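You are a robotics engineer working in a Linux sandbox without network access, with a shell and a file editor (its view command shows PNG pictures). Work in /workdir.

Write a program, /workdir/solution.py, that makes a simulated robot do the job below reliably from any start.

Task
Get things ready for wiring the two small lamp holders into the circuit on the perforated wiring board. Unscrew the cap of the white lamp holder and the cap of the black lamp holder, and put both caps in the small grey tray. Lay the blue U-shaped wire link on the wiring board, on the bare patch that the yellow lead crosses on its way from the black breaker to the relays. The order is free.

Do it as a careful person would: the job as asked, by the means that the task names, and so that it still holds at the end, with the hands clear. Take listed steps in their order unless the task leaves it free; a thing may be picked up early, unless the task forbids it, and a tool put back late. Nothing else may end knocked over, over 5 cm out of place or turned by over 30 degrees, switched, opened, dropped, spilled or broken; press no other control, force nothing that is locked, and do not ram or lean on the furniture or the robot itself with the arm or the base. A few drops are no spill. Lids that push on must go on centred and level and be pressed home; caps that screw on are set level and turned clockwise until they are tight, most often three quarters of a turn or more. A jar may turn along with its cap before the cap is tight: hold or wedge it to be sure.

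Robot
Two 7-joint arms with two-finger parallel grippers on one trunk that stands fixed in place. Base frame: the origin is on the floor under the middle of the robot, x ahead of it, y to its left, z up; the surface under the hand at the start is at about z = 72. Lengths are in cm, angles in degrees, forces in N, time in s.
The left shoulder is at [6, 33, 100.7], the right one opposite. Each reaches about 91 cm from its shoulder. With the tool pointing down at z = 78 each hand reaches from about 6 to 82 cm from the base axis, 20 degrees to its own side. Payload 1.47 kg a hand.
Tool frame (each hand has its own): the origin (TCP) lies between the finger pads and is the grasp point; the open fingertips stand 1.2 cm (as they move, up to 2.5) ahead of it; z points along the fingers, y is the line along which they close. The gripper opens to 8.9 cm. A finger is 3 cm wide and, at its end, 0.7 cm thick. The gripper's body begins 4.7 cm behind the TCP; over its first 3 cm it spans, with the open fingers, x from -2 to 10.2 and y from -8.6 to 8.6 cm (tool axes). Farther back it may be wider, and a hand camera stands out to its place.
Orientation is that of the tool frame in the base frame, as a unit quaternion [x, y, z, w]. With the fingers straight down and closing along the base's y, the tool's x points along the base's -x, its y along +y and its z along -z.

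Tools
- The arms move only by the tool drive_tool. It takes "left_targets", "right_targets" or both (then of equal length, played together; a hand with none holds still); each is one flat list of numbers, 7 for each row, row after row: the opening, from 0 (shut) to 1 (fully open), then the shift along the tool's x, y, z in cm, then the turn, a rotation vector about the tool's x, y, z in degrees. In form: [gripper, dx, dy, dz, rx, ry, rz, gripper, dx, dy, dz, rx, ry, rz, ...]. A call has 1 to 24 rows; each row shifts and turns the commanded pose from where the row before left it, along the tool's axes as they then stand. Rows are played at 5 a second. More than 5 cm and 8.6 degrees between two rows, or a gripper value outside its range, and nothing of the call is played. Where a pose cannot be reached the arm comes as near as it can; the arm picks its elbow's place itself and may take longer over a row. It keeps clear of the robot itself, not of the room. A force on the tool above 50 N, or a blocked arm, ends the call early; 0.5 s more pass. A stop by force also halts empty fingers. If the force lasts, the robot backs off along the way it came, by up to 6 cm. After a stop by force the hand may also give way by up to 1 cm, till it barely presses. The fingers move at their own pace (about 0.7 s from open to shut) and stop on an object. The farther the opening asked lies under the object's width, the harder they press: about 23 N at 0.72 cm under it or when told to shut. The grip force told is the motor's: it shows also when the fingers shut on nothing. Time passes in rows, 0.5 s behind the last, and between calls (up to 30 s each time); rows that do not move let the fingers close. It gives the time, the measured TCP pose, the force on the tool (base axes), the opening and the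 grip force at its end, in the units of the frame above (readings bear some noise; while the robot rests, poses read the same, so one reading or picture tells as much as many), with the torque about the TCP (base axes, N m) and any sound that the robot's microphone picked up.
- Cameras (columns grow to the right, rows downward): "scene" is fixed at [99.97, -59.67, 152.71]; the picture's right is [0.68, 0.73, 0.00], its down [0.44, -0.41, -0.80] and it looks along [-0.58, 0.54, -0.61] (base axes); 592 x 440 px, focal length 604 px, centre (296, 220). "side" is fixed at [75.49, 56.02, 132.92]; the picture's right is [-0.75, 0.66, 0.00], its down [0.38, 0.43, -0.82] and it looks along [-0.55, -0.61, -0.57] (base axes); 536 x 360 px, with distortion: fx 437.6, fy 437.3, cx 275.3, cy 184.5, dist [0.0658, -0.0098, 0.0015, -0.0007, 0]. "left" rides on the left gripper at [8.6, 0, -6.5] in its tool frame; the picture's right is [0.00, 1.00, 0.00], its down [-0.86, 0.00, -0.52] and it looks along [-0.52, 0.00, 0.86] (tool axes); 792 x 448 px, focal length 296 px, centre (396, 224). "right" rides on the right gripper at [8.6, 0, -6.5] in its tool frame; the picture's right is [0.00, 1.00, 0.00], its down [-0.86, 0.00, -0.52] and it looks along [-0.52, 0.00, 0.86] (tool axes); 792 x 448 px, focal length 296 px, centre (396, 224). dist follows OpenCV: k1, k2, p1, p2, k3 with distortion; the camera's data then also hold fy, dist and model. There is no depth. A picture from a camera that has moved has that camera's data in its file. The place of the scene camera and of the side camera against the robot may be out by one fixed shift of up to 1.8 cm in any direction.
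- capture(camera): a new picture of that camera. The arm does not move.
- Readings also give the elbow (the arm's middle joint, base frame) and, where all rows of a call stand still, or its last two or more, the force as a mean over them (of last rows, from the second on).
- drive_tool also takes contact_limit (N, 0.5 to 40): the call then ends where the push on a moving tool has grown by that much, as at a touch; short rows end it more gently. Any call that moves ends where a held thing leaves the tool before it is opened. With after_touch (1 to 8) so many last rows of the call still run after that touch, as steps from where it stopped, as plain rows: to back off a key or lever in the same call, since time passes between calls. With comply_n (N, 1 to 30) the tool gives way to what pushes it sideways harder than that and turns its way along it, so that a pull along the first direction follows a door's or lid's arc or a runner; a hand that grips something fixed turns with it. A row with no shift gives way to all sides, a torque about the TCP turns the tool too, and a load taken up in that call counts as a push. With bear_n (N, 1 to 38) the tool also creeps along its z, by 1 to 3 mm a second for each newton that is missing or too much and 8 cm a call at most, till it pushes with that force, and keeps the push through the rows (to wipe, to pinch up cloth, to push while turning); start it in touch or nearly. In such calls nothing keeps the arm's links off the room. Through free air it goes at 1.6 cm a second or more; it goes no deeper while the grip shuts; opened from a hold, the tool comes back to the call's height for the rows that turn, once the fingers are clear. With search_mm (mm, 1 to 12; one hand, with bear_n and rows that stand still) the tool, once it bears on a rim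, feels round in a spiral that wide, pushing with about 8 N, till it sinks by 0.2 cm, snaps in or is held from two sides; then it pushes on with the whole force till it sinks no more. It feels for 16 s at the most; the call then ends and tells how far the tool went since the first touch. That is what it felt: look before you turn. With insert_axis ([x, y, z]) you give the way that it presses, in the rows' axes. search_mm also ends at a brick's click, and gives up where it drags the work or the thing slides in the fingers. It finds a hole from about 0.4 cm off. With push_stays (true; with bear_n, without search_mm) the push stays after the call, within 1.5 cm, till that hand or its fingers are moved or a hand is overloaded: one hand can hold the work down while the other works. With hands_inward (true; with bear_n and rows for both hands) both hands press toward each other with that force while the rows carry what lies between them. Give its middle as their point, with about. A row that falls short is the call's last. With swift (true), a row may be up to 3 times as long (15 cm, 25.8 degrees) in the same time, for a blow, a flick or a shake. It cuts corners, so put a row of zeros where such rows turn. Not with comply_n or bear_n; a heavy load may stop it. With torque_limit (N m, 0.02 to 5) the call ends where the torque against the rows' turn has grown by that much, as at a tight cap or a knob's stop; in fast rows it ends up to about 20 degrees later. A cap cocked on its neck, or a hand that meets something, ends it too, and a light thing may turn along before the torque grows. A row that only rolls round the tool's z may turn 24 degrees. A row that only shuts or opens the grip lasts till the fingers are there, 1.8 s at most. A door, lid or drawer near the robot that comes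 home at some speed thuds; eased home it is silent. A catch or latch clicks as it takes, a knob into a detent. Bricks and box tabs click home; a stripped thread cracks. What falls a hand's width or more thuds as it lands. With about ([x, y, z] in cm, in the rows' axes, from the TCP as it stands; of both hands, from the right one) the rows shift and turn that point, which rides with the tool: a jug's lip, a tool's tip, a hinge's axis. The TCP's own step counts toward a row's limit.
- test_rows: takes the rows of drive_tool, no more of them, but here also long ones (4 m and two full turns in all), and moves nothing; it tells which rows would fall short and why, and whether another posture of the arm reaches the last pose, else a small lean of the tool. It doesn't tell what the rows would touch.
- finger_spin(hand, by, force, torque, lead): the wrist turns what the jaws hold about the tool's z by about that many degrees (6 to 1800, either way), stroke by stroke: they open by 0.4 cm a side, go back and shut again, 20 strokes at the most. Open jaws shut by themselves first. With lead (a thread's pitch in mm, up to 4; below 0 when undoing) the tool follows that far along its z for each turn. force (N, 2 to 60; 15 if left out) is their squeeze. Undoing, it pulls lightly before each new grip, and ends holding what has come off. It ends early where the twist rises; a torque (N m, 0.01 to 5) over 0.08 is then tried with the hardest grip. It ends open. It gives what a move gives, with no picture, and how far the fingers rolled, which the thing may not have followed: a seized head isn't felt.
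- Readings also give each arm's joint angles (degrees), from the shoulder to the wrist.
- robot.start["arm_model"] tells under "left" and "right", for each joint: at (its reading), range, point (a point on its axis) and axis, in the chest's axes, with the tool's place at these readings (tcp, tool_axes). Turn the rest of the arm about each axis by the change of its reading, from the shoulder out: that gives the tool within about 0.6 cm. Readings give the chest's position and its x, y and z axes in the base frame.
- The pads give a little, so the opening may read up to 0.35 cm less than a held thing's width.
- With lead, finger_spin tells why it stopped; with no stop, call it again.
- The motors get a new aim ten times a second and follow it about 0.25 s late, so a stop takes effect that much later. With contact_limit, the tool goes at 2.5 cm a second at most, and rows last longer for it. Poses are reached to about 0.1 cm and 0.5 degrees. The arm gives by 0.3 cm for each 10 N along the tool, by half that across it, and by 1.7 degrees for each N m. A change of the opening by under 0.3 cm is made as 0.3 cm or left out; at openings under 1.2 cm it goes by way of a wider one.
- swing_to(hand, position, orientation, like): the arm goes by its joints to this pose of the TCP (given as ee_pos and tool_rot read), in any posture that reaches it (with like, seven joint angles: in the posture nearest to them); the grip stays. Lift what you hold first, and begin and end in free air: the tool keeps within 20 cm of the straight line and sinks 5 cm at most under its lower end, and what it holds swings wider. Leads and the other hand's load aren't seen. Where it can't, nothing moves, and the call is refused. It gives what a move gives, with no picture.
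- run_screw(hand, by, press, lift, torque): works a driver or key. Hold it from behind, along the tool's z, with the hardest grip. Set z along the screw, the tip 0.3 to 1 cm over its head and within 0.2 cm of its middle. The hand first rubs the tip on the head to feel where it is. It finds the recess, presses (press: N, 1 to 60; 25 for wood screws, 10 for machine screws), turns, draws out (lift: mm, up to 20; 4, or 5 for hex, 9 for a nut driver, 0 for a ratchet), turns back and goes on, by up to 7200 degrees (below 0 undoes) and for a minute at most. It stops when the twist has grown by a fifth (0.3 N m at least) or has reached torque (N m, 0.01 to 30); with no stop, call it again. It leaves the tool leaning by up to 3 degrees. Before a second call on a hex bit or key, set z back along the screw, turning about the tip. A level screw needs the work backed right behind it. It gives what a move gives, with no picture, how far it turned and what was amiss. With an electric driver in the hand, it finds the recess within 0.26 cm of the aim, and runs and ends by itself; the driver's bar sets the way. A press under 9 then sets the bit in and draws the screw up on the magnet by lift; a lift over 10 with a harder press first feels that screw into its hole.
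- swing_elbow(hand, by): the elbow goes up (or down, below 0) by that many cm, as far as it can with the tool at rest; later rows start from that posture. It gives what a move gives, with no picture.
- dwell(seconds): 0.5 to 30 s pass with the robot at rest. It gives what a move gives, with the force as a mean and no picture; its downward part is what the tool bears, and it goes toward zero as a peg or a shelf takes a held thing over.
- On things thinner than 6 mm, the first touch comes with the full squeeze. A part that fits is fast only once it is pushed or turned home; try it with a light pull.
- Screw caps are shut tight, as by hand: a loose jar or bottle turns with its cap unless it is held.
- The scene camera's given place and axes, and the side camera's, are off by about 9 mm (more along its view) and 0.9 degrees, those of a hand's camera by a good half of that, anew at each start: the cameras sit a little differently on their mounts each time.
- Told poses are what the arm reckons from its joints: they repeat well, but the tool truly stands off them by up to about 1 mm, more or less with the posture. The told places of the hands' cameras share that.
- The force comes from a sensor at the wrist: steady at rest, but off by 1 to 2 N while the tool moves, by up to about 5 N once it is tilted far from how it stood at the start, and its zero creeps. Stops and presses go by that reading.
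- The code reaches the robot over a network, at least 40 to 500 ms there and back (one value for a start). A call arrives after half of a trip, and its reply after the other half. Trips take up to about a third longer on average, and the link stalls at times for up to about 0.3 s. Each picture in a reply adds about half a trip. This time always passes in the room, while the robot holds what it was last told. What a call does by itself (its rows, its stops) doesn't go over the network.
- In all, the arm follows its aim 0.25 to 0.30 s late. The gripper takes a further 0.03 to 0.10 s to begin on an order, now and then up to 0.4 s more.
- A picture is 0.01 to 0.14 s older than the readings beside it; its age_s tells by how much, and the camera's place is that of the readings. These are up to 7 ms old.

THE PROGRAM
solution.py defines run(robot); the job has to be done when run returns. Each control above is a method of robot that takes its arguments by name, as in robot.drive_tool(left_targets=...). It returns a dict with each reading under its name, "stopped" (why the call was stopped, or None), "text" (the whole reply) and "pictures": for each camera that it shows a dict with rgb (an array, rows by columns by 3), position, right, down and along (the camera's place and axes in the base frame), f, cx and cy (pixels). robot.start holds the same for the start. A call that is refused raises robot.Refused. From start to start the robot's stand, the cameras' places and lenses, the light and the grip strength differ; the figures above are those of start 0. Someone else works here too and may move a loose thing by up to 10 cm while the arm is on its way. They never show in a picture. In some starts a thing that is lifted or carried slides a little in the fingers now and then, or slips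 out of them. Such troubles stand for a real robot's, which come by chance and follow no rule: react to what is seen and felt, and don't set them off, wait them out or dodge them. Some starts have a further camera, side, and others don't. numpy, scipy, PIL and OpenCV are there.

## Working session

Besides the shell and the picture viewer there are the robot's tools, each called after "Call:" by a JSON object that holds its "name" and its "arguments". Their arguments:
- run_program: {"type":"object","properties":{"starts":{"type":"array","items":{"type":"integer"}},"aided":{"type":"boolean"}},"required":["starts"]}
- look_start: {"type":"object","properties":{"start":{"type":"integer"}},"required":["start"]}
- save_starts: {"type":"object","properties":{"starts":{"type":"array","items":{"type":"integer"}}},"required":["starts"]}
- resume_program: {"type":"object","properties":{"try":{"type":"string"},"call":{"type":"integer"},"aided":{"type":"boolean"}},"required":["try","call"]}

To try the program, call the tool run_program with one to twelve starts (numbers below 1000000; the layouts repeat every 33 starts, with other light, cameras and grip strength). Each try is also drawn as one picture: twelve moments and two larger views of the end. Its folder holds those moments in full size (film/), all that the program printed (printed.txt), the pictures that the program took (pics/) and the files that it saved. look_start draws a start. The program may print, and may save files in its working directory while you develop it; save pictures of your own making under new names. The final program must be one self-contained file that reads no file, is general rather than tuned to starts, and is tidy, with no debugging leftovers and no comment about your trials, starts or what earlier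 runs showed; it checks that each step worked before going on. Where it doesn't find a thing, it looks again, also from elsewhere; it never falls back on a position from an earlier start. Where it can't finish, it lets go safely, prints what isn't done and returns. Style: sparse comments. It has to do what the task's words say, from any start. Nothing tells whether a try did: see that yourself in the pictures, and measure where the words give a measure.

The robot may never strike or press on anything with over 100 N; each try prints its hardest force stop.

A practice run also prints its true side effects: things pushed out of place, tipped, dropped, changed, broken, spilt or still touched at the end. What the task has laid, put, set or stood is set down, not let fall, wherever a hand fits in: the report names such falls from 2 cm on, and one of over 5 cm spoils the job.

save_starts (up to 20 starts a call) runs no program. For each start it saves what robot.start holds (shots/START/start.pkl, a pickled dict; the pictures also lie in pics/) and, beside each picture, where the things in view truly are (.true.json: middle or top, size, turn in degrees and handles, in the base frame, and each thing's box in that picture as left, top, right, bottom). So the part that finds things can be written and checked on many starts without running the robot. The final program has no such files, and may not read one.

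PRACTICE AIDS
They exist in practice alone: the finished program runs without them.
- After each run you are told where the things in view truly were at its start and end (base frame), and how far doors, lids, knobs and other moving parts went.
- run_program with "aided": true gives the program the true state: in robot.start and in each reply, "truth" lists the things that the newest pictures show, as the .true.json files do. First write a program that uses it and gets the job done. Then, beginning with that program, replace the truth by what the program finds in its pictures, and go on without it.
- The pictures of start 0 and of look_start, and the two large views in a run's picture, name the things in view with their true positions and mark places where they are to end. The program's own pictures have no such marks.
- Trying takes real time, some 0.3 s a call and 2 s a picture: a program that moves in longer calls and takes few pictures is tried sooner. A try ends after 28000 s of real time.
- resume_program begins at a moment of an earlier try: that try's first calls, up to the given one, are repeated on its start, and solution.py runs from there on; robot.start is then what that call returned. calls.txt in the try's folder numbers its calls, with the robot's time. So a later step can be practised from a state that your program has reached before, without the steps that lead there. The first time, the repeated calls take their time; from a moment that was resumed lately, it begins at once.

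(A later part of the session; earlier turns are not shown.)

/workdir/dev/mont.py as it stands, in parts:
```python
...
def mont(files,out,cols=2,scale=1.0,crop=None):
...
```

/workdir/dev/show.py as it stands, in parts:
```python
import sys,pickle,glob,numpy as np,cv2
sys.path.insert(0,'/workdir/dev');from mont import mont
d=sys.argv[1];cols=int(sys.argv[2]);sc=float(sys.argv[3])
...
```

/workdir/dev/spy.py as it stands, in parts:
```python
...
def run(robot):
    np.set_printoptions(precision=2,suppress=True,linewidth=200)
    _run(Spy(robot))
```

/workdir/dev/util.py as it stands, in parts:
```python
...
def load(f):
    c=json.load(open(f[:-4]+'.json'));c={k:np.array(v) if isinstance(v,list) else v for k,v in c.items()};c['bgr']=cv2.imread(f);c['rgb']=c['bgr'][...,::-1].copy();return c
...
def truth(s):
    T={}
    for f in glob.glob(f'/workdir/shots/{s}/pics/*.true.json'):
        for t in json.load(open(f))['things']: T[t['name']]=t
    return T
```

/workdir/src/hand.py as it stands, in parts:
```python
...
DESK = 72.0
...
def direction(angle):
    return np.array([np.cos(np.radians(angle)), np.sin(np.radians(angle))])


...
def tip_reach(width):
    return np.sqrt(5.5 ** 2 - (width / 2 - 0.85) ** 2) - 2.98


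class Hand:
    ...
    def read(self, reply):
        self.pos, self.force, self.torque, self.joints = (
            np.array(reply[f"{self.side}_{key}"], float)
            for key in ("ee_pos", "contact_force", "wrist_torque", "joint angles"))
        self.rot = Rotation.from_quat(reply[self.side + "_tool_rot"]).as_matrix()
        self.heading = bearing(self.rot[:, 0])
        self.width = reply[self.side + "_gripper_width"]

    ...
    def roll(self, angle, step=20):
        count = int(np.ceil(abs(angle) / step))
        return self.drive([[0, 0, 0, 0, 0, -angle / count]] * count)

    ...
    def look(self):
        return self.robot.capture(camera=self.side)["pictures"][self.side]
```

```bash
cd /workdir; for s in 1 2 3 4 5 6 7 8; do echo == $s; grep -E "^(black|white) (roll|lift|down|released)" runs/010_start$s/log.txt | awk '{printf "%s %s yaw %s rel %s T %s | ", substr($1,1,1),$2,$8,$14,$(NF-4)} END{print ""}'; grep -E "touch|shut 1|^\{" runs/010_start$s/log.txt | sed -E "s/'name': 'blue wire link', //; s/'size.*0.3\], //" | cut -c1-150; done; grep -v "^  press" runs/010_start6/log.txt | head -24; grep -c "^  press" runs/010_start*/log.txt
```

```text
== 1
b roll yaw -90.0 rel 19.0 T -0.05 | b roll yaw -90.0 rel 39.0 T -0.02 | b roll yaw -90.0 rel 59.0 T -0.02 | b roll yaw -87.0 rel -153.0 T -0.01 | b roll yaw -89.0 rel 59.0 T -0.01 | b roll yaw -88.0 rel 127.0 T -0.01 | b roll yaw -80.0 rel -171.0 T -0.01 | b roll yaw -72.0 rel -109.0 T -0.03 | b lift yaw -73.0 rel -108.0 T -0.01 | b down yaw -73.0 rel -171.0 T 0.0 | b released yaw -73.0 rel -172.0 T 0.0 | w roll yaw -90.0 rel 20.0 T -0.05 | w roll yaw -90.0 rel 40.0 T -0.01 | w roll yaw -90.0 rel 60.0 T -0.02 | w roll yaw -89.0 rel -151.0 T 0.0 | w roll yaw -88.0 rel 58.0 T -0.02 | w roll yaw -88.0 rel 128.0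 T -0.02 | w roll yaw -87.0 rel -163.0 T -0.02 | w roll yaw -87.0 rel -93.0 T -0.01 | w lift yaw -87.0 rel -93.0 T 0.0 | w down yaw -87.0 rel -177.0 T 0.0 | w released yaw -87.0 rel -176.0 T 0.0 | 
black shut 15 body [45.1, -5.0, 73.7] -90.0 0 cap 76.8 0 rel 0.0 tcp [45.02 -4.95 78.48] F [ 0.2 -0.2 -0.1] T 0.0 w 3.52 j7 -82.5
touch [32.34 -1.96 74.49] [0.1 0.1 0. ]
shut 1.56 [ 0.4 -0.4  1.4] {'centre': [32.3, -2.0, 72.1], 'yaw': 0.0, 'tilt': 0, 'foot_top_z': [72.0, 72.3]}
{'centre': [48.1, -15.0, 75.1], 'yaw': 91.0, 'tilt': 0, 'foot_top_z': [75.0, 75.3]} [ 48.   -14.91  77.55] 1.56
{'centre': [48.0, -24.6, 75.1], 'yaw': 90.0, 'tilt': 0, 'foot_top_z': [74.9, 75.2]} [ 47.97 -24.58  77.55] 1.56 [ 0.4  0.1 -0.6]
touch [ 48.   -24.51  76.17] [ 0.1  0.2 -0.2]
== 2
b roll yaw -90.0 rel 20.0 T -0.04 | b roll yaw -90.0 rel 40.0 T -0.02 | b roll yaw -90.0 rel 60.0 T -0.02 | b roll yaw -89.0 rel -150.0 T -0.02 | b roll yaw -88.0 rel 59.0 T -0.01 | b roll yaw -88.0 rel 130.0 T -0.03 | b roll yaw -87.0 rel -161.0 T -0.03 | b roll yaw -87.0 rel -91.0 T -0.03 | b lift yaw -87.0 rel -91.0 T -0.01 | b down yaw -87.0 rel -141.0 T 0.02 | b released yaw -87.0 rel -140.0 T -0.01 | w roll yaw -88.0 rel 20.0 T -0.03 | w roll yaw -88.0 rel 40.0 T -0.01 | w roll yaw -88.0 rel 60.0 T -0.01 | w roll yaw -87.0 rel -151.0 T 0.0 | w roll yaw -85.0 rel 57.0 T 0.0 | w roll yaw -83.0 rel 126.0 T 0.01 | w roll yaw -80.0 rel -167.0 T -0.02 | w roll yaw -80.0 rel -98.0 T 0.0 | w lift yaw -79.0 rel -99.0 T 0.01 | w down yaw -79.0 rel 174.0 T 0.01 | w released yaw -79.0 rel 175.0 T 0.0 | 
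black shut 15 body [45.0, -0.1, 73.7] -90.0 0 cap 76.8 0 rel 0.0 tcp [45.01 -0.1  78.57] F [ 0.  -0.2 -0.1] T 0.0 w 3.36 j7 -118.0
touch [32.3   3.1  74.42] [0.  0.  0.2]
shut 1.56 [-0.2  0.7  2. ] {'centre': [32.4, 3.1, 72.1], 'yaw': 0.0, 'tilt': 0, 'foot_top_z': [72.0, 72.3]}
{'centre': [48.0, -9.8, 75.1], 'yaw': 90.0, 'tilt': 0, 'foot_top_z': [74.9, 75.2]} [48.06 -9.87 77.43] 1.56
{'centre': [47.9, -19.5, 75.1], 'yaw': 90.0, 'tilt': 0, 'foot_top_z': [74.9, 75.2]} [ 47.92 -19.6   77.44] 1.56 [0.1 0.  0.2]
touch [ 47.94 -19.57  76.1 ] [ 0.  -0.3  0.6]
== 3
b roll yaw -90.0 rel 20.0 T -0.05 | b roll yaw -90.0 rel 39.0 T -0.03 | b roll yaw -90.0 rel 60.0 T -0.02 | b roll yaw -88.0 rel -153.0 T -0.01 | b roll yaw -87.0 rel 57.0 T -0.02 | b roll yaw -86.0 rel 126.0 T -0.02 | b roll yaw -85.0 rel -165.0 T -0.03 | b roll yaw -85.0 rel -95.0 T -0.04 | b lift yaw -85.0 rel -95.0 T -0.01 | b down yaw -85.0 rel -143.0 T -0.01 | b released yaw -85.0 rel -143.0 T 0.0 | w roll yaw -90.0 rel 20.0 T -0.04 | w roll yaw -90.0 rel 41.0 T -0.01 | w roll yaw -90.0 rel 61.0 T -0.02 | w roll yaw -85.0 rel -154.0 T -0.01 | w roll yaw -84.0 rel 55.0 T -0.03 | w roll yaw -81.0 rel 122.0 T -0.01 | w roll yaw -75.0 rel -174.0 T 0.0 | w roll yaw -70.0 rel -109.0 T -0.03 | w lift yaw -70.0 rel -109.0 T 0.0 | w down yaw -70.0 rel 170.0 T -0.01 | w released yaw -70.0 rel 170.0 T -0.01 | 
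black shut 15 body [45.0, 5.0, 73.7] -90.0 0 cap 76.8 0 rel 0.0 tcp [45.02  4.95 78.59] F [0.1 0.3 0.2] T -0.01 w 3.35 j7 -129.2
touch [32.42  8.01 74.51] [ 0.2 -0.3  0.9]
shut 1.56 [0.1 0.6 1.6] {'centre': [32.3, 7.9, 72.1], 'yaw': 0.0, 'tilt': 0, 'foot_top_z': [72.0, 72.3]}
{'centre': [48.0, -4.9, 75.2], 'yaw': 90.0, 'tilt': 0, 'foot_top_z': [75.0, 75.4]} [48.08 -4.89 77.61] 1.56
{'centre': [48.5, -11.0, 73.7], 'yaw': 90.0, 'tilt': 0, 'foot_top_z': [73.6, 73.9]} [ 48.   -11.87  77.62] 0.0 [ 0.3 -0.3 -0.2]
== 4
b roll yaw -90.0 rel 19.0 T -0.06 | b roll yaw -90.0 rel 40.0 T -0.03 | b roll yaw -90.0 rel 59.0 T -0.04 | b roll yaw -87.0 rel -153.0 T -0.01 | b roll yaw -78.0 rel 47.0 T -0.01 | b roll yaw -74.0 rel 114.0 T -0.01 | b roll yaw -70.0 rel -180.0 T 0.02 | b roll yaw -64.0 rel -116.0 T -0.02 | b lift yaw -65.0 rel -115.0 T 0.0 | b down yaw -65.0 rel -162.0 T 0.0 | b released yaw -65.0 rel -161.0 T 0.01 | w roll yaw -85.0 rel 15.0 T -0.06 | w roll yaw -85.0 rel 35.0 T -0.02 | w roll yaw -85.0 rel 55.0 T -0.02 | w roll yaw -84.0 rel -156.0 T -0.02 | w roll yaw -78.0 rel 48.0 T 0.0 | w roll yaw -78.0 rel 117.0 T 0.01 | w roll yaw -78.0 rel -173.0 T -0.02 | w roll yaw -78.0 rel -103.0 T -0.01 | w lift yaw -78.0 rel -102.0 T 0.01 | w down yaw -78.0 rel 174.0 T 0.01 | w released yaw -78.0 rel 174.0 T 0.01 | 
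black shut 15 body [44.9, -5.0, 73.7] -90.0 0 cap 76.8 0 rel 0.0 tcp [45.01 -4.97 78.52] F [ 0.2  0.1 -0.1] T -0.01 w 3.35 j7 -115.0
touch [32.34 -1.97 74.44] [ 0.2 -0.2  0.4]
shut 1.56 [ 0.7 -1.   2.3] {'centre': [32.3, -2.0, 72.1], 'yaw': 0.0, 'tilt': 0, 'foot_top_z': [72.0, 72.3]}
{'centre': [48.1, -15.0, 75.1], 'yaw': 90.0, 'tilt': 0, 'foot_top_z': [74.9, 75.3]} [ 48.1  -14.88  77.51] 1.56
{'centre': [47.9, -24.6, 75.1], 'yaw': 90.0, 'tilt': 0, 'foot_top_z': [74.9, 75.2]} [ 47.91 -24.55  77.44] 1.56 [ 0.2 -0.1  0.1]
touch [ 47.96 -24.54  76.09] [ 0.1 -0.2  0.2]
== 5
b roll yaw -90.0 rel 20.0 T -0.04 | b roll yaw -90.0 rel 40.0 T -0.02 | b roll yaw -90.0 rel 61.0 T -0.01 | b roll yaw -89.0 rel -151.0 T -0.01 | b roll yaw -88.0 rel 59.0 T -0.01 | b roll yaw -87.0 rel 128.0 T -0.01 | b roll yaw -87.0 rel -163.0 T -0.01 | b roll yaw -86.0 rel -94.0 T 0.0 | b lift yaw -87.0 rel -93.0 T 0.0 | b down yaw -87.0 rel -151.0 T -0.01 | b released yaw -87.0 rel -151.0 T 0.0 | w roll yaw -90.0 rel 20.0 T -0.04 | w roll yaw -90.0 rel 42.0 T -0.02 | w roll yaw -90.0 rel 63.0 T -0.02 | w roll yaw -90.0 rel -147.0 T -0.02 | w roll yaw -86.0 rel 59.0 T 0.0 | w roll yaw -85.0 rel 129.0 T -0.02 | w roll yaw -84.0 rel -162.0 T -0.03 | w roll yaw -84.0 rel -92.0 T -0.02 | w lift yaw -84.0 rel -92.0 T -0.01 | w down yaw -84.0 rel 177.0 T 0.0 | w released yaw -84.0 rel 178.0 T -0.01 | 
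black shut 15 body [45.0, 0.0, 73.7] -90.0 0 cap 76.8 0 rel 0.0 tcp [45.04  0.01 78.52] F [0.2 0.2 0.3] T 0.0 w 3.47 j7 -99.7
touch [32.26  2.87 74.47] [-0.3 -0.2  1.1]
shut 1.57 [ 0.  -0.9  2.5] {'centre': [32.3, 2.9, 72.1], 'yaw': 0.0, 'tilt': 0, 'foot_top_z': [72.0, 72.3]}
{'centre': [48.0, -10.0, 75.0], 'yaw': 90.0, 'tilt': 1, 'foot_top_z': [74.9, 75.2]} [ 48.02 -10.05  77.44] 1.57
{'centre': [48.0, -19.5, 75.1], 'yaw': 90.0, 'tilt': 0, 'foot_top_z': [74.9, 75.2]} [ 48.   -19.54  77.49] 1.57 [-0.2  0.   0.1]
touch [ 48.05 -19.45  76.14] [ 0.  -0.1  0. ]
== 6
b roll yaw -90.0 rel 20.0 T -0.03 | b roll yaw -90.0 rel 40.0 T -0.01 | b roll yaw -90.0 rel 60.0 T -0.01 | b roll yaw -89.0 rel -151.0 T -0.01 | b roll yaw -72.0 rel 42.0 T 0.0 | b roll yaw -68.0 rel 108.0 T -0.01 | b roll yaw -60.0 rel 170.0 T 0.0 | b roll yaw -44.0 rel -136.0 T -0.01 | b lift yaw -44.0 rel -136.0 T -0.01 | b down yaw -44.0 rel 176.0 T -0.01 | b released yaw -44.0 rel 177.0 T -0.01 | w roll yaw -90.0 rel 20.0 T -0.05 | w roll yaw -90.0 rel 41.0 T -0.02 | w roll yaw -90.0 rel 61.0 T -0.03 | w roll yaw -86.0 rel -153.0 T 0.0 | w roll yaw -85.0 rel 56.0 T -0.01 | w roll yaw -84.0 rel 125.0 T -0.03 | w roll yaw -77.0 rel -172.0 T -0.04 | w roll yaw -75.0 rel -104.0 T -0.04 | w lift yaw -74.0 rel -105.0 T 0.0 | w down yaw -74.0 rel 168.0 T -0.01 | w released yaw -74.0 rel 168.0 T 0.0 | 
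black shut 15 body [45.0, 5.0, 73.8] -90.0 0 cap 76.9 0 rel 0.0 tcp [45.01  5.01 78.53] F [ 0.7 -0.2  0.4] T 0.01 w 3.36 j7 -130.1
touch [32.32  7.98 74.45] [-0.3 -0.1  0.4]
shut 1.56 [ 0.1 -1.   2.2] {'centre': [32.3, 8.0, 72.1], 'yaw': 0.0, 'tilt': 0, 'foot_top_z': [72.0, 72.3]}
{'centre': [47.9, -4.9, 75.1], 'yaw': 90.0, 'tilt': 0, 'foot_top_z': [74.9, 75.2]} [48.01 -5.09 77.46] 1.56
{'centre': [47.9, -14.3, 75.0], 'yaw': 90.0, 'tilt': 0, 'foot_top_z': [74.9, 75.2]} [ 47.96 -14.45  77.41] 1.56 [-0.2 -0.1 -0.2]
touch [ 48.03 -14.43  76.12] [-0.1 -0.3  0.1]
== 7
b roll yaw -90.0 rel 19.0 T -0.05 | b roll yaw -90.0 rel 39.0 T -0.02 | b roll yaw -90.0 rel 59.0 T 0.0 | b roll yaw -91.0 rel -151.0 T -0.02 | b roll yaw -87.0 rel 57.0 T 0.0 | b roll yaw -88.0 rel 130.0 T -0.02 | b roll yaw -87.0 rel -161.0 T -0.02 | b roll yaw -84.0 rel -94.0 T -0.01 | b lift yaw -84.0 rel -94.0 T 0.0 | b down yaw -84.0 rel -140.0 T 0.0 | b released yaw -84.0 rel -139.0 T 0.0 | w roll yaw -90.0 rel 20.0 T -0.04 | w roll yaw -90.0 rel 40.0 T -0.02 | w roll yaw -90.0 rel 60.0 T -0.03 | w roll yaw -89.0 rel -152.0 T -0.01 | w roll yaw -88.0 rel 58.0 T -0.01 | w roll yaw -87.0 rel 127.0 T -0.02 | w roll yaw -84.0 rel -165.0 T -0.01 | w roll yaw -81.0 rel -98.0 T -0.02 | w lift yaw -81.0 rel -98.0 T 0.0 | w down yaw -81.0 rel 179.0 T 0.0 | w released yaw -81.0 rel 179.0 T -0.01 | 
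black shut 15 body [45.0, -5.0, 73.7] -90.0 0 cap 76.8 0 rel 0.0 tcp [44.95 -5.01 78.54] F [ 0.  -0.2  0.1] T -0.01 w 3.36 j7 -116.2
touch [32.37 -2.04 74.44] [-0.1 -0.3  0.8]
shut 1.55 [0.  0.9 2.1] {'centre': [32.3, -2.0, 72.1], 'yaw': 0.0, 'tilt': 0, 'foot_top_z': [72.0, 72.3]}
{'centre': [48.1, -15.0, 75.0], 'yaw': 90.0, 'tilt': 0, 'foot_top_z': [74.9, 75.2]} [ 48.12 -14.92  77.42] 1.55
{'centre': [48.0, -24.6, 75.1], 'yaw': 90.0, 'tilt': 1, 'foot_top_z': [74.9, 75.2]} [ 47.98 -24.62  77.45] 1.55 [ 0.   0.  -0.1]
touch [ 48.02 -24.56  76.09] [-0.3 -0.4  0.5]
== 8
b roll yaw -90.0 rel 20.0 T -0.04 | b roll yaw -90.0 rel 40.0 T -0.01 | b roll yaw -90.0 rel 60.0 T 0.0 | b roll yaw -89.0 rel -151.0 T 0.02 | b roll yaw -87.0 rel 57.0 T 0.01 | b roll yaw -83.0 rel 123.0 T 0.0 | b roll yaw -76.0 rel -174.0 T -0.01 | b roll yaw -70.0 rel -110.0 T -0.01 | b lift yaw -70.0 rel -110.0 T 0.0 | b down yaw -70.0 rel -169.0 T 0.01 | b released yaw -70.0 rel -169.0 T 0.0 | w roll yaw -90.0 rel 20.0 T -0.03 | w roll yaw -90.0 rel 40.0 T -0.02 | w roll yaw -90.0 rel 60.0 T -0.01 | w roll yaw -89.0 rel -150.0 T 0.0 | w roll yaw -85.0 rel 56.0 T 0.01 | w roll yaw -82.0 rel 123.0 T 0.01 | w roll yaw -77.0 rel -172.0 T -0.01 | w roll yaw -70.0 rel -109.0 T 0.0 | w lift yaw -70.0 rel -109.0 T 0.0 | w down yaw -70.0 rel 159.0 T 0.01 | w released yaw -70.0 rel 160.0 T 0.0 | 
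black shut 15 body [45.0, 0.0, 73.7] -90.0 0 cap 76.8 0 rel 0.0 tcp [45.03  0.02 78.55] F [0.  0.2 0.3] T 0.01 w 3.48 j7 -99.5
touch [32.33  3.03 74.43] [-0.2  0.   0.4]
shut 1.56 [-0.2  1.   2. ] {'centre': [32.4, 3.1, 72.1], 'yaw': -1.0, 'tilt': 0, 'foot_top_z': [72.0, 72.3]}
{'centre': [48.1, -9.8, 75.0], 'yaw': 90.0, 'tilt': 0, 'foot_top_z': [74.8, 75.2]} [48.07 -9.81 77.37] 1.56
{'centre': [48.0, -19.4, 75.1], 'yaw': 90.0, 'tilt': 0, 'foot_top_z': [74.9, 75.3]} [ 48.   -19.49  77.48] 1.56 [ 0.1  0.1 -0.4]
touch [ 48.   -19.48  76.11] [0.5 0.2 0.3]
black centre 11 body [45.0, 5.0, 73.7] -90.0 0 cap 76.9 1 rel 0.0 tcp [44.93  5.   78.58] F [ 0.  -0.2  0. ] T 0.0 w 3.53 j7 -46.0
black shut 15 body [45.0, 5.0, 73.8] -90.0 0 cap 76.9 0 rel 0.0 tcp [45.01  5.01 78.53] F [ 0.7 -0.2  0.4] T 0.01 w 3.36 j7 -130.1
black pressed 17 body [45.0, 5.0, 73.7] -90.0 0 cap 76.8 0 rel 0.0 tcp [44.98  5.04 78.49] F [-1.  -0.4 18.1] T 0.03 w 3.36 j7 -130.1
black roll 18 body [45.0, 5.0, 73.7] -90.0 0 cap 76.8 0 rel 20.0 tcp [44.97  5.04 78.5 ] F [-1.8 -0.5 18.7] T -0.03 w 3.36 j7 -112.5
black roll 19 body [45.0, 5.0, 73.7] -90.0 0 cap 76.9 0 rel 40.0 tcp [44.97  5.04 78.51] F [-1.3  0.  18.3] T -0.01 w 3.36 j7 -93.3
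black roll 20 body [45.0, 5.0, 73.7] -90.0 0 cap 76.9 0 rel 60.0 tcp [44.97  5.04 78.52] F [-1.2  0.1 18.7] T -0.01 w 3.36 j7 -74.6
black roll 22 body [45.0, 5.0, 73.7] -89.0 1 cap 77.0 1 rel -151.0 tcp [44.98  5.04 78.6 ] F [-1.3 -0.2 13.9] T -0.01 w 3.36 j7 61.2
black unload 23 body [44.9, 5.0, 73.8] -89.0 1 cap 77.0 1 rel -151.0 tcp [44.92  5.09 78.66] F [ 0.2 -0.6 -0.2] T 0.01 w 3.36 j7 61.5
black shut 27 body [44.9, 5.0, 73.7] -89.0 1 cap 77.0 1 rel -151.0 tcp [45.07  5.04 78.56] F [0.  0.  0.3] T -0.01 w 3.43 j7 -130.9
black pressed 28 body [44.9, 5.0, 73.7] -89.0 0 cap 77.0 0 rel -151.0 tcp [45.05  5.08 78.55] F [-1.1  0.9  8.3] T -0.01 w 3.43 j7 -131.2
black roll 29 body [45.2, 4.8, 73.7] -72.0 1 cap 77.1 1 rel 42.0 tcp [45.03  4.74 78.7 ] F [-1.2 -2.7 10.8] T 0.0 w 3.43 j7 61.0
black unload 31 body [45.1, 5.0, 73.7] -72.0 1 cap 77.1 1 rel 42.0 tcp [45.04  4.84 78.69] F [-0.1  0.5  0.4] T 0.0 w 3.43 j7 61.7
black shut 35 body [45.1, 4.9, 73.8] -72.0 2 cap 77.1 2 rel 42.0 tcp [44.99  5.   78.63] F [ 0.2  0.1 -0.5] T -0.01 w 3.48 j7 -131.5
black pressed 36 body [45.1, 4.9, 73.8] -72.0 2 cap 77.1 2 rel 42.0 tcp [44.99  4.98 78.62] F [-0.5  0.7  8. ] T -0.01 w 3.48 j7 -131.3
black roll 37 body [45.1, 5.0, 73.8] -68.0 2 cap 77.1 2 rel 108.0 tcp [45.07  4.9  78.63] F [ 1.2 -1.1  6.9] T -0.01 w 3.48 j7 -66.6
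black roll 38 body [45.1, 5.2, 73.8] -60.0 1 cap 77.2 1 rel 170.0 tcp [45.16  5.1  78.67] F [3.  0.3 8.4] T 0.0 w 3.48 j7 -2.7
black roll 39 body [44.8, 4.9, 73.7] -44.0 1 cap 77.2 1 rel -136.0 tcp [44.98  5.01 78.68] F [-1.6  0.8 11.5] T -0.01 w 3.48 j7 60.1
black unload 40 body [44.8, 4.9, 73.7] -44.0 0 cap 77.2 2 rel -136.0 tcp [44.9   5.07 78.69] F [ 0.4 -0.2  0.4] T -0.01 w 3.48 j7 60.4
black lift 42 body [44.8, 4.9, 73.7] -44.0 0 cap 78.2 2 rel -136.0 tcp [44.97  5.01 79.71] F [-0.1 -0.2 -0.5] T -0.01 w 3.48 j7 62.0
black aside 44 body [44.8, 4.9, 73.7] -44.0 0 cap 78.1 2 rel 177.0 tcp [43.48  9.29 79.62] F [ 0.2  0.  -0.3] T 0.0 w 3.48 j7 18.6
black over 46 body [44.8, 4.9, 73.7] -44.0 0 cap 78.2 1 rel 177.0 tcp [40.86 17.57 79.72] F [ 0.3 -0.2  0. ] T 0.0 w 3.48 j7 19.5
STOP 49 stopped in row 8 (left hand): the force on the tool changed by as much as was asked; the commanded pose now lies on the row's line, as far along as the tool got
black down 49 body [44.8, 4.9, 73.7] -44.0 0 cap 73.8 2 rel 176.0 tcp [40.86 17.6  75.27] F [-0.1  0.1  0.8] T -0.01 w 3.48 j7 5.0
black released 51 body [44.8, 4.9, 73.7] -44.0 0 cap 73.7 0 rel 177.0 tcp [40.94 17.68 87.96] F [-0.3  0.6 -0.1] T -0.01 w 4.68 j7 35.5
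runs/010_start1/log.txt:35
runs/010_start2/log.txt:35
runs/010_start3/log.txt:34
runs/010_start4/log.txt:32
runs/010_start5/log.txt:37
runs/010_start6/log.txt:27
runs/010_start7/log.txt:34
runs/010_start8/log.txt:32
```

```bash
cd /workdir; cat > src/view.py <<'E'


class View:
    def __init__(self, picture, shift=np.zeros(3), turn=np.eye(3)):
        self.pos = np.array(picture["position"], float) + shift
        self.axes = turn @ np.column_stack([picture["right"], picture["down"], picture["along"]])
        self.focal = picture["f"]
        self.centre = np.array([picture["cx"], picture["cy"]]) - 0.5
        self.logs = np.log(cv2.GaussianBlur(picture["rgb"].astype(np.float32), (0, 0), 0.7) + 10)

    def project(self, points):
        local = (points - self.pos) @ self.axes
        return self.focal * local[..., :2] / np.maximum(local[..., 2:], 0.1) + self.centre


def sample(field, pixels):
    return map_coordinates(field, np.moveaxis(pixels[..., ::-1], -1, 0), order=1, cval=np.nan)


def climb(score, start, steps):
    start = np.array(start, float)
    simplex = np.vstack([np.zeros(len(steps)), np.eye(len(steps))])
    best = minimize(lambda v: -score(start + v * steps), simplex[0], method="Nelder-Mead",
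                    options=dict(initial_simplex=simplex, xatol=0.04, fatol=1e-3))
    return -best.fun, start + best.x * steps


def calibrate(picture, pos, rot, width):
    """The hand camera's mounting error (tool axes), from the outline of the fingers."""
    y, tip = width / 2, tip_reach(width)
    edges = [((1.42, y + 0.15, tip), (1.42, y + 0.5, tip), (0, 0, 1), 4),
             ((1.1, y, tip), (-1.0, y, tip), (0, 0, 1), 10),
             ((-1.52, y, tip - 0.5), (-1.52, y, tip - 3), (-1, 0, 0), 10),
             ((1.55, y + 0.65, tip - 0.3), (1.55, y + 0.65, tip - 1.1), (0, 1, 0), 6)]
    rim = np.array([[p, p + np.subtract(b, a) / 100, p + np.divide(out, 100)]
                    for a, b, out, count in edges for p in np.linspace(a, b, count)])
    rim = np.vstack([rim, rim * [1, -1, 1]]) @ rot.T + pos
    view = View(picture)
    at, along, out = np.moveaxis(view.project(rim), 1, 0)
    normal = (along - at)[:, ::-1] * [1, -1]
    normal *= (np.sign(np.sum((out - at) * normal, 1)) / np.linalg.norm(normal, axis=1))[:, None]
    light = view.logs.max(2)

    def contrast(points, field, gap):
        pixels = view.project(points)
        step = sample(field, pixels + gap * normal) - sample(field, pixels - gap * normal)
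        return np.tanh(np.nan_to_num(step) / 0.6).mean(-1)

    def score(error):
        turn = Rotation.from_rotvec(error[3:], degrees=True).as_matrix()
        points = (rim[:, 0] - view.pos - error[:3]) @ turn + view.pos
        return contrast(points, light, 1) - 0.02 * np.sum(error[3:] ** 2)

    shifts = np.mgrid[-1.2:1.2:21j, -1.2:1.2:21j, -1.2:1.2:21j].reshape(3, -1, 1).transpose(1, 2, 0)
    coarse = shifts[contrast(rim[:, 0] - shifts, cv2.GaussianBlur(light, (0, 0), 2), 3).argmax(), 0]
    quality, error = climb(score, [*coarse, 0, 0, 0], np.array([0.06] * 3 + [0.3] * 3))
    return quality, rot.T @ error[:3], rot.T @ error[3:]
E
cat > dev/data.py <<'E'
import sys,pickle,glob,os,time,json
sys.path.insert(0,'/workdir/dev');from mont import mont
def LOG(*a): pass
for f in SRC: exec(open('/workdir/src/'+f).read())
np.set_printoptions(precision=2,suppress=True,linewidth=200)
_cal={}
def cal(s,h):
    if (s,h) not in _cal:
        d=pickle.load(open(f'/workdir/shots/{s}/start.pkl','rb'))
        _cal[s,h]=calibrate(d['pictures'][h],np.array(d[h+'_ee_pos']),Rotation.from_quat(d[h+'_tool_rot']).as_matrix(),d[h+'_gripper_width'])
    return _cal[s,h]
def mkview(s,h,pic,last):
    q,sh,tu=cal(s,h);R=Rotation.from_quat(last[h+'_tool_rot']).as_matrix()
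    v=View(pic,R@sh,Rotation.from_rotvec(R@tu,degrees=True).as_matrix());v.bgr=pic['rgb'][...,::-1].copy();v.last=last;v.h=h
    return v
def views(run):
    s=int(run.split('start')[1]);out=[]
    for f in sorted(glob.glob(f'/workdir/runs/{run}/cap*.pkl')):
        o=pickle.load(open(f,'rb'));h,pic=list(o['pictures'].items())[0]
        v=mkview(s,h,pic,o['last']);v.T=o['T'];v.seen={t['name']:t for t in o['seen'] or []};v.n=int(f[-7:-4]);v.run=run;out.append(v)
    return out
def startview(s,h):
    d=pickle.load(open(f'/workdir/shots/{s}/start.pkl','rb'));v=mkview(s,h,d['pictures'][h],d)
    v.T={}
    for f in glob.glob(f'/workdir/shots/{s}/pics/*.true.json'):
        for t in json.load(open(f))['things']: v.T[t['name']]=t
    v.seen=v.T;v.n=0;v.run=f'shot{s}';return v
def rect(v,z,x0,x1,y0,y1,S,grid=0):
    X,Y=np.meshgrid(np.arange(x0*S,x1*S)/S,np.arange(y0*S,y1*S)/S,indexing='ij')
    m=v.project(np.stack([X,Y,X*0+z],-1)).astype(np.float32)
    im=cv2.remap(v.bgr,m[...,0],m[...,1],cv2.INTER_CUBIC)
    if grid:
        for x in range(int(np.ceil(x0/grid))*grid,int(x1)+1,grid):
            cv2.line(im,(0,int((x-x0)*S)),(8,int((x-x0)*S)),(0,255,0),1);cv2.putText(im,str(x),(8,int((x-x0)*S)+4),0,0.4,(0,0,255))
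            for y in range(int(np.ceil(y0/grid))*grid,int(y1)+1,grid): cv2.circle(im,(int((y-y0)*S),int((x-x0)*S)),1,(0,255,0),-1)
        for y in range(int(np.ceil(y0/grid))*grid,int(y1)+1,grid):
            cv2.putText(im,str(y),(int((y-y0)*S)-6,12),0,0.4,(0,0,255))
    return im
E
cat > dev/v1.py <<'E'
SRC=['hand.py','view.py'];exec(open('/workdir/dev/data.py').read())
for s in range(9): print(s,[np.r_[cal(s,h)] for h in('left','right')])
V=views('010_start2')
for v in V: print(v.n,v.h,v.last[v.h+'_ee_pos'],end=' | ')
for k in('grey link tray','wiring practice board'): print(V[-1].T.get(k))
a=rect(V[1],73.6,31,57,-42,-10,24,2);b=rect(V[0],74.2,27,50,4,22,24,2)
l=[v for v in V if v.h=='right' and abs(v.last['right_ee_pos'][2]-75.3)<0.3][0]
c=rect(l,72.15,30,35,0.5,5.5,110,1)
d=rect(V[-2],73.6,36,56,-28,-10,30,2)
mont([a,b,c,d],'viz/a.png',2,1)
E
python dev/v1.py
```

```text
0 [array([ 0.85, -0.25, -0.32,  0.58, -0.48, -0.02,  0.16]), array([ 0.83, -0.33, -0.12,  0.59, -0.32,  0.08,  0.15])]
1 [array([ 0.76, -0.38,  0.64, -0.5 , -0.43, -0.19,  0.38]), array([ 0.7 ,  1.06, -0.01, -0.91,  0.03,  0.03, -0.11])]
2 [array([ 0.81, -0.23,  0.33, -0.07,  0.01,  0.06, -0.08]), array([ 0.72,  0.46, -0.34,  0.28,  0.28,  0.24, -0.24])]
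3 [array([ 0.78,  0.16,  0.11,  0.52, -0.06,  0.1 ,  0.07]), array([ 0.79,  0.05,  0.03, -0.58,  0.2 ,  0.03, -0.37])]
4 [array([ 0.81, -0.29,  0.15,  0.19, -0.28, -0.17,  0.03]), array([ 0.75, -0.7 , -0.11,  0.36, -0.22,  0.08,  0.04])]
5 [array([ 0.76,  0.14, -0.37,  0.23, -0.16,  0.11, -0.08]), array([ 0.81,  0.07,  0.22,  0.41, -0.04, -0.05, -0.08])]
6 [array([ 0.79,  0.19, -0.38, -0.32, -0.33,  0.08,  0.23]), array([ 0.76, -0.23,  0.13,  0.09,  0.14, -0.08, -0.38])]
7 [array([ 0.78, -0.39,  0.57,  0.32, -0.25,  0.1 , -0.04]), array([ 0.81,  0.32,  0.74, -0.89,  0.37,  0.06, -0.11])]
8 [array([ 0.79,  0.01, -0.05,  0.3 ,  0.  , -0.17, -0.32]), array([ 0.67, -0.14, -0.25,  0.22,  0.42, -0.02, -0.23])]
2 left [32.9, 19.97, 103.02] | 4 right [32.98, -20.0, 102.97] | 8 left [45.0, 0.06, 86.04] | 10 left [44.98, -0.0, 78.54] | 46 left [45.09, 0.05, 78.57] | 48 left [45.02, 0.06, 79.59] | 50 left [43.59, 4.24, 79.55] | 52 left [40.84, 12.61, 79.57] | 57 left [40.79, 12.64, 87.94] | 60 left [39.98, 25.04, 85.98] | 62 left [40.02, 24.96, 78.49] | 105 left [40.05, 25.13, 78.56] | 107 left [40.1, 25.17, 79.55] | 109 left [38.53, 20.68, 79.56] | 111 left [35.49, 12.56, 79.57] | 116 left [35.56, 12.71, 88.02] | 118 left [33.02, 20.04, 102.89] | 122 right [32.27, 3.0, 81.94] | 124 right [32.31, 3.08, 75.4] | 128 right [32.32, 3.01, 77.34] | 130 right [48.06, -9.87, 77.43] | 132 right [47.92, -19.6, 77.44] | 138 right [47.99, -14.01, 89.93] | 140 right [33.03, -19.94, 102.92] | {'name': 'grey link tray', 'centre': [38.0, 13.0, 73.1], 'size': [17.0, 12.0, 2.2], 'yaw': 0.0, 'tilt': 0, 'foot_top_z': [72.0, 74.2]}
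{'name': 'wiring practice board', 'centre': [44.0, -27.0, 76.6], 'size': [24.5, 19.4, 9.2], 'yaw': -90.0, 'tilt': 0, 'foot_top_z': [72.0, 81.2]}
```

View /workdir/viz/a.png

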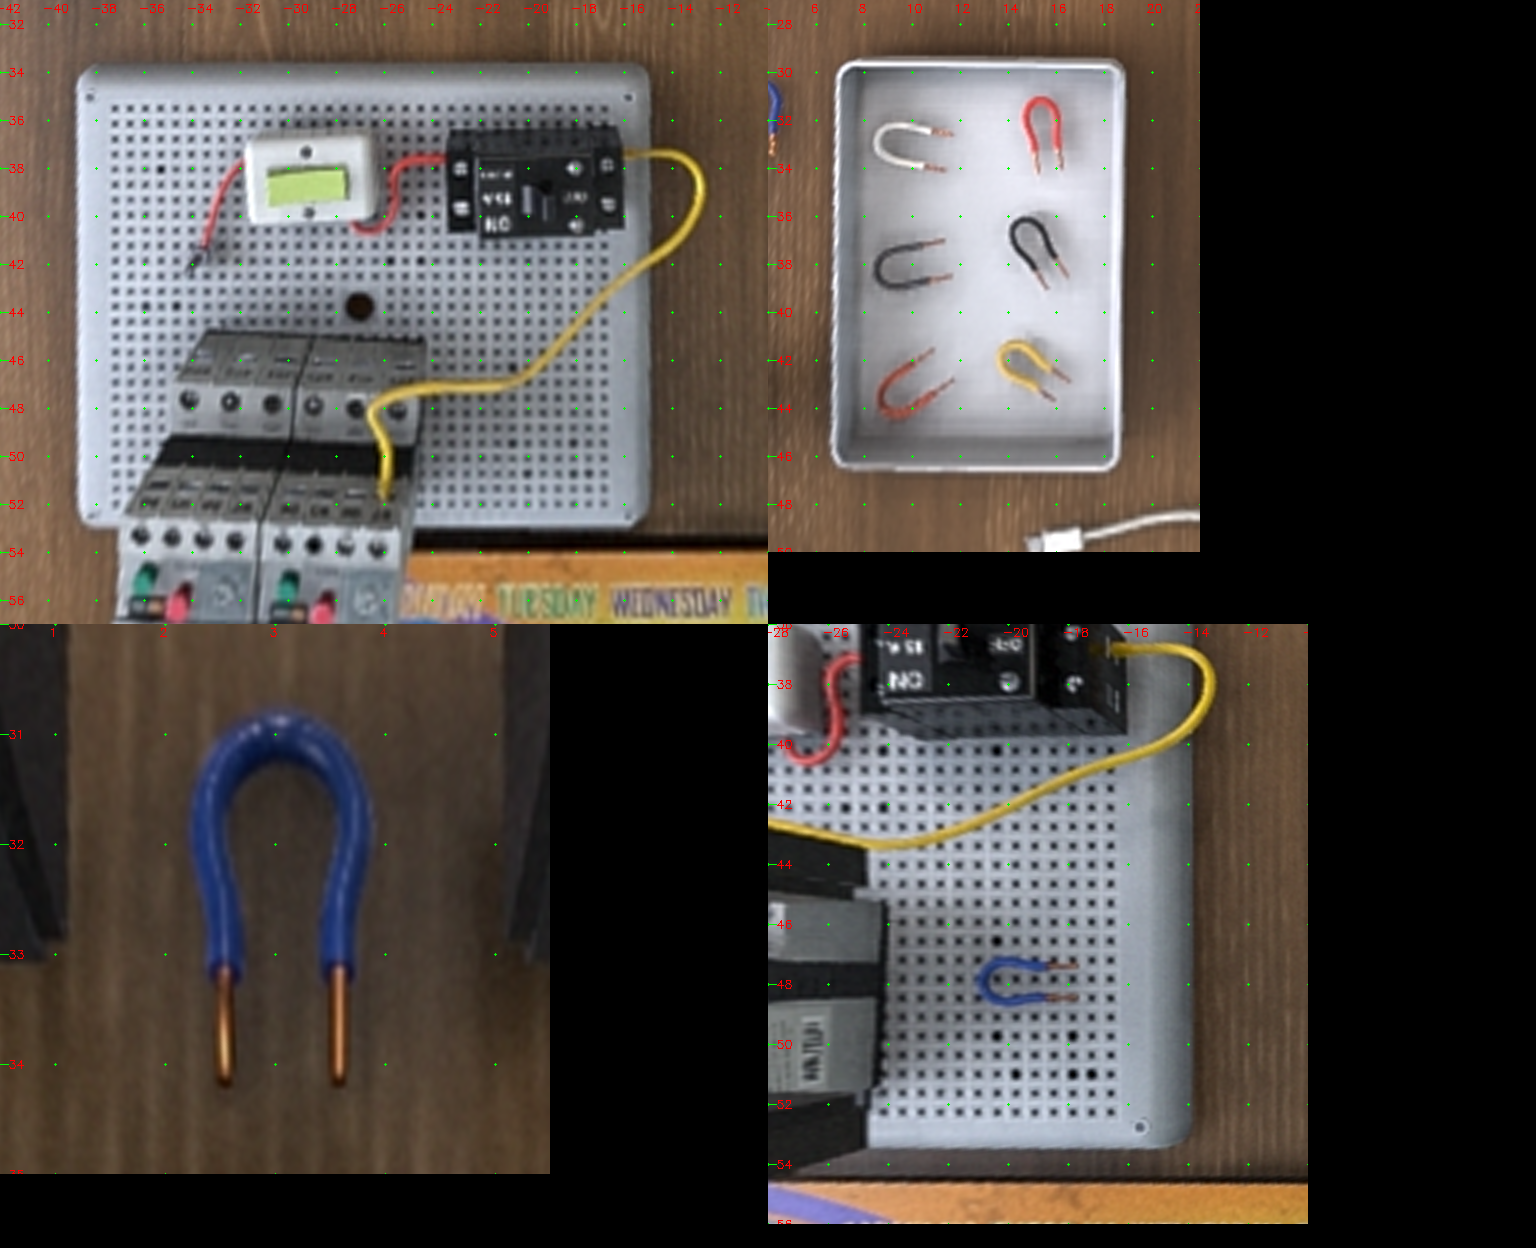

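```bash
cd /workdir; python - <<'E'
s=open('src/view.py').read()
a=s.index("class View:");b=s.index("def sample(")
s=s[:a]+'''class View:
    def __init__(self, picture, shift=np.zeros(3), turn=np.eye(3)):
        self.pos = np.array(picture["position"], float) + shift
        self.axes = turn @ np.column_stack([picture["right"], picture["down"], picture["along"]])
        self.focal = picture["f"]
        self.centre = np.array([picture["cx"], picture["cy"]]) - 0.5
        self.logs = np.log(cv2.GaussianBlur(picture["rgb"].astype(np.float32), (0, 0), 0.7) + 10)

    def project(self, points):
        local = (points - self.pos) @ self.axes
        return self.focal * local[..., :2] / np.maximum(local[..., 2:], 0.1) + self.centre

    def hull(self, points):
        return cv2.convexHull(self.project(points).astype(np.float32))[:, 0]

    def hide(self, points):
        mask = np.zeros(self.logs.shape[:2], np.uint8)
        cv2.fillConvexPoly(mask, np.int32(self.hull(points)), 1)
        self.logs[mask > 0] = np.nan

    def plan(self, field, xy, z):
        return sample(field, self.project(np.concatenate([xy, np.full_like(xy[..., :1], z)], -1)))

    def cue(self, colour):
        """A field that rises towards the colour, and a soft mask of that colour."""
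        red, green, blue = np.moveaxis(self.logs, 2, 0)
        wooden = (red - blue > 0.2) & (red - blue < 1.0) & (red - green > 0.1) & (green - blue > 0.03)
        wood_red, _, wood_blue = np.median(self.logs[wooden], 0) if wooden.any() else np.zeros(3)
        if colour == "black":
            return -red, ramp(wood_red - np.maximum(red, blue), 0.3, 0.7)
        if colour == "white":
            return 2 * blue - red, ramp(blue - wood_blue, 0.2, 0.5) * ramp(np.ptp(self.logs, axis=2), 0.35, 0.2)
        if colour == "blue":
            return blue - red, ramp(blue - np.maximum(red, green - 0.1), 0.15, 0.45)
        if colour == "yellow":
            return green - blue, ramp(np.minimum(green, red) - blue, 0.5, 0.8)
        return red - blue, ramp(red - green, 0.0, 0.1) * ramp(green - blue, 0.8, 0.6)


def ramp(value, low, high):
    return np.clip((value - low) / (high - low), 0, 1)


'''+s[b:]
open('src/view.py','w').write(s)
E
cat > src/find.py <<'E'


def grid(centre, half, step):
    axes = [np.arange(-h, h + step / 2, step) + c for c, h in zip(centre, half)]
    return np.stack(np.meshgrid(*axes, indexing="ij"), -1)


def turned(xy, angle):
    c, s = direction(angle)
    return np.asarray(xy) @ np.array([[c, s], [-s, c]])


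def placed(shape, pose):
    return np.column_stack([turned(shape[:, :2], pose[2]) + pose[:2], shape[:, 2] + DESK])


def rounded(half, radius, z):
    ring = direction(np.arange(7.5, 360, 15)).T
    return np.column_stack([np.sign(ring) * (np.array(half) - radius) + radius * ring, np.full(len(ring), z)])


def revolved(*profile):
    return np.vstack([rounded((radius, radius), radius, z) for radius, z in profile])


BODY = revolved((1.85, 0), (1.9, 3.5))
CAP = revolved((1.72, 0), (1.72, 1.5), (0.68, 2.7))
HOLDER = np.vstack([BODY, CAP + [0, 0, 3.5]])
TRAY = np.vstack([rounded((8.3, 5.8), 1, 0), rounded((8.5, 6), 1, 2.2)])
BOARD = np.vstack([rounded((9.7, 12.25), 1.2, 0), rounded((9.7, 12.25), 1.2, 0.6), rounded((8.9, 11.4), 1, 1.6)])
LINK = np.array([(x, side * y) for side in (1, -1) for x, y in (
    (-1.5, 0.1), (-1.4, 0.35), (-1.2, 0.53), (-0.9, 0.63), (-0.55, 0.66), (-0.2, 0.6), (0.15, 0.54), (0.5, 0.52))])
WORK_AREA = (42.0, 0.0), (18.0, 48.0)


def seen_mean(values, least=0.5):
    seen = np.isfinite(values)
    return values[seen].sum() / max(seen.sum(), least * len(values))


def outline(view, points, count=72):
    hull = view.hull(points)
    loop = np.vstack([hull, hull[:1]])
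    length = np.r_[0, np.cumsum(np.linalg.norm(np.diff(loop, axis=0), axis=1))]
    at = np.linspace(0, length[-1], count, endpoint=False)
    rim = np.column_stack([np.interp(at, length, loop[:, k]) for k in (0, 1)])
    along = np.roll(rim, -1, 0) - np.roll(rim, 1, 0)
    return rim, along[:, ::-1] * [1, -1] / (np.linalg.norm(along, axis=1, keepdims=True) + 1e-6)


def fit_outline(view, cue, shape, pose, turns):
    field, mask = cue
    per_cm = view.focal / np.linalg.norm(view.pos - [*pose[:2], DESK])

    def contrast(values, gap):
        rim, out = outline(view, placed(shape, [*values, 0]))
        step = sample(field, rim - gap * out) - sample(field, rim + gap * out)
        return seen_mean(np.tanh(step / 0.45))

    values, steps = pose[:2 + turns], np.array([0.5, 0.5, 3])[:2 + turns]
    for gap, scale in ((0.8, 1), (0.3, 0.4)):
        _, values = climb(lambda v: contrast(v, gap * per_cm), values, steps * scale)
    _, values = climb(lambda v: contrast(v, 1.3), values, steps * 0.15)
    pose = np.array([*values, 0][:3])
    rim, out = outline(view, placed(shape, pose))
    inside = seen_mean(sample(mask, rim - 0.5 * per_cm * out))
    outside = seen_mean(1 - sample(mask, rim + 0.8 * per_cm * out))
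    return max(contrast(values, max(2, 0.2 * per_cm)), 0) * inside * outside, pose


def peaks(view, mask, z, half, margin, angles, area, count):
    xy = grid(area[0], np.add(area[1], max(half) + 4), 0.5)
    plan = np.nan_to_num(view.plan(mask, xy, z) - 0.5)
    offsets = grid((0, 0), [np.ceil(np.hypot(*half) + margin + 2)] * 2, 0.5)
    replies = []
    for angle in angles:
        edge = (np.abs(turned(offsets, -angle)) - half).max(-1)
        inner, outer = (edge < 0) & (edge > -2), (edge > margin) & (edge < margin + 1.5)
        replies.append(cv2.filter2D(plan, -1, inner / inner.sum() - outer / outer.sum()))
    reply, best = np.max(replies, 0), np.argmax(replies, 0)
    reply[(np.abs(xy - area[0]) > area[1]).any(-1)] = 0
    for _ in range(count):
        at = np.unravel_index(reply.argmax(), reply.shape)
        if reply[at] < 0.15:
            return
        yield np.array([*xy[at], angles[best[at]]])
        reply[np.linalg.norm(xy - xy[at], axis=-1) < 2.5] = 0


def find_box(view, shape, area=WORK_AREA):
    cue, (*half, top) = view.cue("white"), shape.max(0)
    fits = [fit_outline(view, cue, shape, pose, True)
            for pose in peaks(view, cue[1], DESK + top / 2, half, 0.7, range(-90, 90, 5), area, 3)]
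    return sorted(fits, key=lambda fit: -fit[0])


def find_round(view, colour, shape, area=WORK_AREA):
    cue = view.cue(colour)
    fits = [fit_outline(view, cue, shape, pose, False)
            for pose in peaks(view, cue[1], DESK + shape[:, 2].max() / 2, (1.6, 1.6), 1.5, [0], area, 8)]
    return sorted(fits, key=lambda fit: -fit[0])
E
cat > dev/hide.py <<'E'
def hide_hand(v,held=False):
    L=v.last;h=v.h;pos=np.array(L[h+'_ee_pos']);rot=Rotation.from_quat(L[h+'_tool_rot']).as_matrix();w=L[h+'_gripper_width']
    tip=tip_reach(w)
    for side in(1,-1):
        v.hide(np.array([(x,side*(w/2+y),tip-back) for x in(-1.8,1.8) for back,outer in((-0.15,0.9),(1.0,1.6),(3.5,3.2),(6,6)) for y in(-0.2,outer)])@rot.T+pos)
    if L[h+'_grip_force']>8 and w>2.5: v.hide(revolved((2,-3.3),(2,0))+pos)
E
cat > dev/v2.py <<'E'
SRC=['hand.py','view.py','find.py'];exec(open('/workdir/dev/data.py').read());exec(open('/workdir/dev/hide.py').read())
V=views('010_start3')
for v in V: hide_hand(v)
ims=[]
for v in [V[i] for i in(0,1,2,7,8,17)]:
    im=v.bgr.copy();im[np.isnan(v.logs[...,0])]//=2;im[np.isnan(v.logs[...,0]),1]+=50
    t=time.time()
    for nm,fits,sh in(('tray',find_box(v,TRAY),TRAY),('board',find_box(v,BOARD),BOARD),('blk',find_round(v,'black',HOLDER),HOLDER),('wh',find_round(v,'white',HOLDER),HOLDER)):
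        print(v.n,nm,[(round(s,2),p.round(1).tolist()) for s,p in fits[:3]])
        if fits and fits[0][0]>0.3: cv2.polylines(im,[np.int32(v.hull(placed(sh,fits[0][1]))*16)],True,(0,0,255),1,cv2.LINE_AA,4)
    print(time.time()-t);ims.append(im)
mont(ims,'viz/a.png',2,1)
E
python dev/v2.py
```

```text
2 tray [(np.float64(0.95), [38.2, 18.0, -0.0]), (np.float64(0.33), [41.9, 18.0, 0.4]), (np.float64(0.3), [36.8, 18.0, -0.1])]
2 board [(np.float64(0.25), [42.3, 21.2, -90.3]), (np.float64(0.23), [45.0, -21.9, -0.6]), (np.float64(0.14), [39.5, 12.0, -0.6])]
2 blk [(np.float64(0.85), [45.3, 5.0, 0.0]), (np.float64(0.85), [45.3, 5.0, 0.0]), (np.float64(0.85), [45.3, 5.0, 0.0])]
2 wh [(np.float64(0.99), [40.0, 29.9, 0.0]), (np.float64(0.24), [43.5, 22.3, 0.0]), (np.float64(0.22), [31.3, 22.3, 0.0])]
0.7819585800170898
4 tray [(np.float64(0.99), [38.1, 18.0, 0.0]), (np.float64(0.29), [40.1, -25.5, -89.8]), (np.float64(0.26), [42.9, -28.0, -3.7])]
4 board [(np.float64(0.63), [44.3, -21.9, 0.7]), (np.float64(0.3), [47.4, -24.7, -90.3]), (np.float64(0.29), [50.3, -22.3, -5.2])]
4 blk [(np.float64(0.88), [45.2, 5.0, 0.0]), (np.float64(0.88), [45.2, 5.0, 0.0]), (np.float64(0.88), [45.2, 5.0, 0.0])]
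4 wh [(np.float64(0.99), [40.1, 29.9, 0.0]), (np.float64(0.26), [48.9, -31.2, 0.0]), (np.float64(0.25), [49.0, -12.4, 0.0])]
0.7082593441009521
8 tray [(np.float64(0.93), [38.2, 17.9, -0.3]), (np.float64(0.35), [40.7, 20.3, -89.2]), (np.float64(0.25), [40.7, 15.6, -90.6])]
8 board [(np.float64(0.27), [37.0, 24.4, -0.4]), (np.float64(0.18), [34.3, 16.3, -91.9]), (np.float64(0.08), [36.3, 13.6, 1.5])]
8 blk [(np.float64(0.87), [45.1, 5.0, 0.0]), (np.float64(0.86), [45.1, 5.0, 0.0]), (np.float64(0.1), [44.6, 7.7, 0.0])]
8 wh [(np.float64(0.86), [40.1, 29.7, 0.0]), (np.float64(0.85), [40.1, 29.7, 0.0]), (np.float64(0.84), [40.1, 29.7, 0.0])]
0.7397129535675049
50 tray [(np.float64(1.0), [38.2, 17.9, 0.0]), (np.float64(0.28), [40.8, 15.3, -90.0]), (np.float64(0.11), [37.4, 19.5, -15.0])]
50 board [(np.float64(0.24), [36.8, 23.4, 0.8]), (np.float64(0.06), [33.1, 24.1, 30.2]), (np.float64(0.05), [35.3, 21.4, 28.1])]
50 blk [(np.float64(0.3), [45.1, 5.1, 0.0]), (np.float64(0.08), [46.3, 7.4, 0.0]), (np.float32(0.01), [25.0, -9.2, 0.0])]
50 wh [(np.float64(0.72), [40.3, 29.6, 0.0]), (np.float64(0.71), [40.3, 29.6, 0.0]), (np.float64(0.69), [40.3, 29.6, 0.0])]
0.7436819076538086
55 tray [(np.float64(1.0), [38.3, 17.9, -0.1]), (np.float64(0.28), [38.2, 18.9, -0.6]), (np.float64(0.26), [40.4, 17.9, 0.3])]
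55 board [(np.float64(0.19), [36.9, 23.7, 0.5]), (np.float64(0.17), [36.7, 12.2, -1.2]), (np.float64(0.05), [34.4, 23.8, 29.6])]
55 blk [(np.float64(0.23), [45.1, 5.0, 0.0]), (np.float64(0.19), [45.3, 6.5, 0.0]), (np.float64(0.09), [39.0, -10.2, 0.0])]
55 wh [(np.float64(0.95), [40.2, 29.7, 0.0]), (np.float64(0.95), [40.2, 29.7, 0.0]), (np.float64(0.15), [42.9, 14.3, 0.0])]
0.7559924125671387
121 tray [(np.float64(0.88), [38.2, 17.7, 0.1]), (np.float64(0.67), [34.6, 17.7, 0.2]), (np.float64(0.42), [30.8, 17.6, 1.2])]
121 board [(np.float32(0.09), [38.2, 24.2, 0.1]), (np.float32(0.07), [40.8, 15.5, -90.0]), (np.float32(0.04), [40.8, 21.6, -90.4])]
121 blk [(np.float64(0.16), [40.9, 17.8, 0.0]), (np.float64(0.05), [23.5, 31.6, 0.0]), (np.float64(0.04), [23.7, 7.9, 0.0])]
121 wh [(np.float64(0.09), [33.4, 13.6, 0.0]), (np.float64(0.08), [40.4, 13.6, 0.0]), (np.float32(0.05), [40.7, 22.5, 0.0])]
0.774132251739502
```

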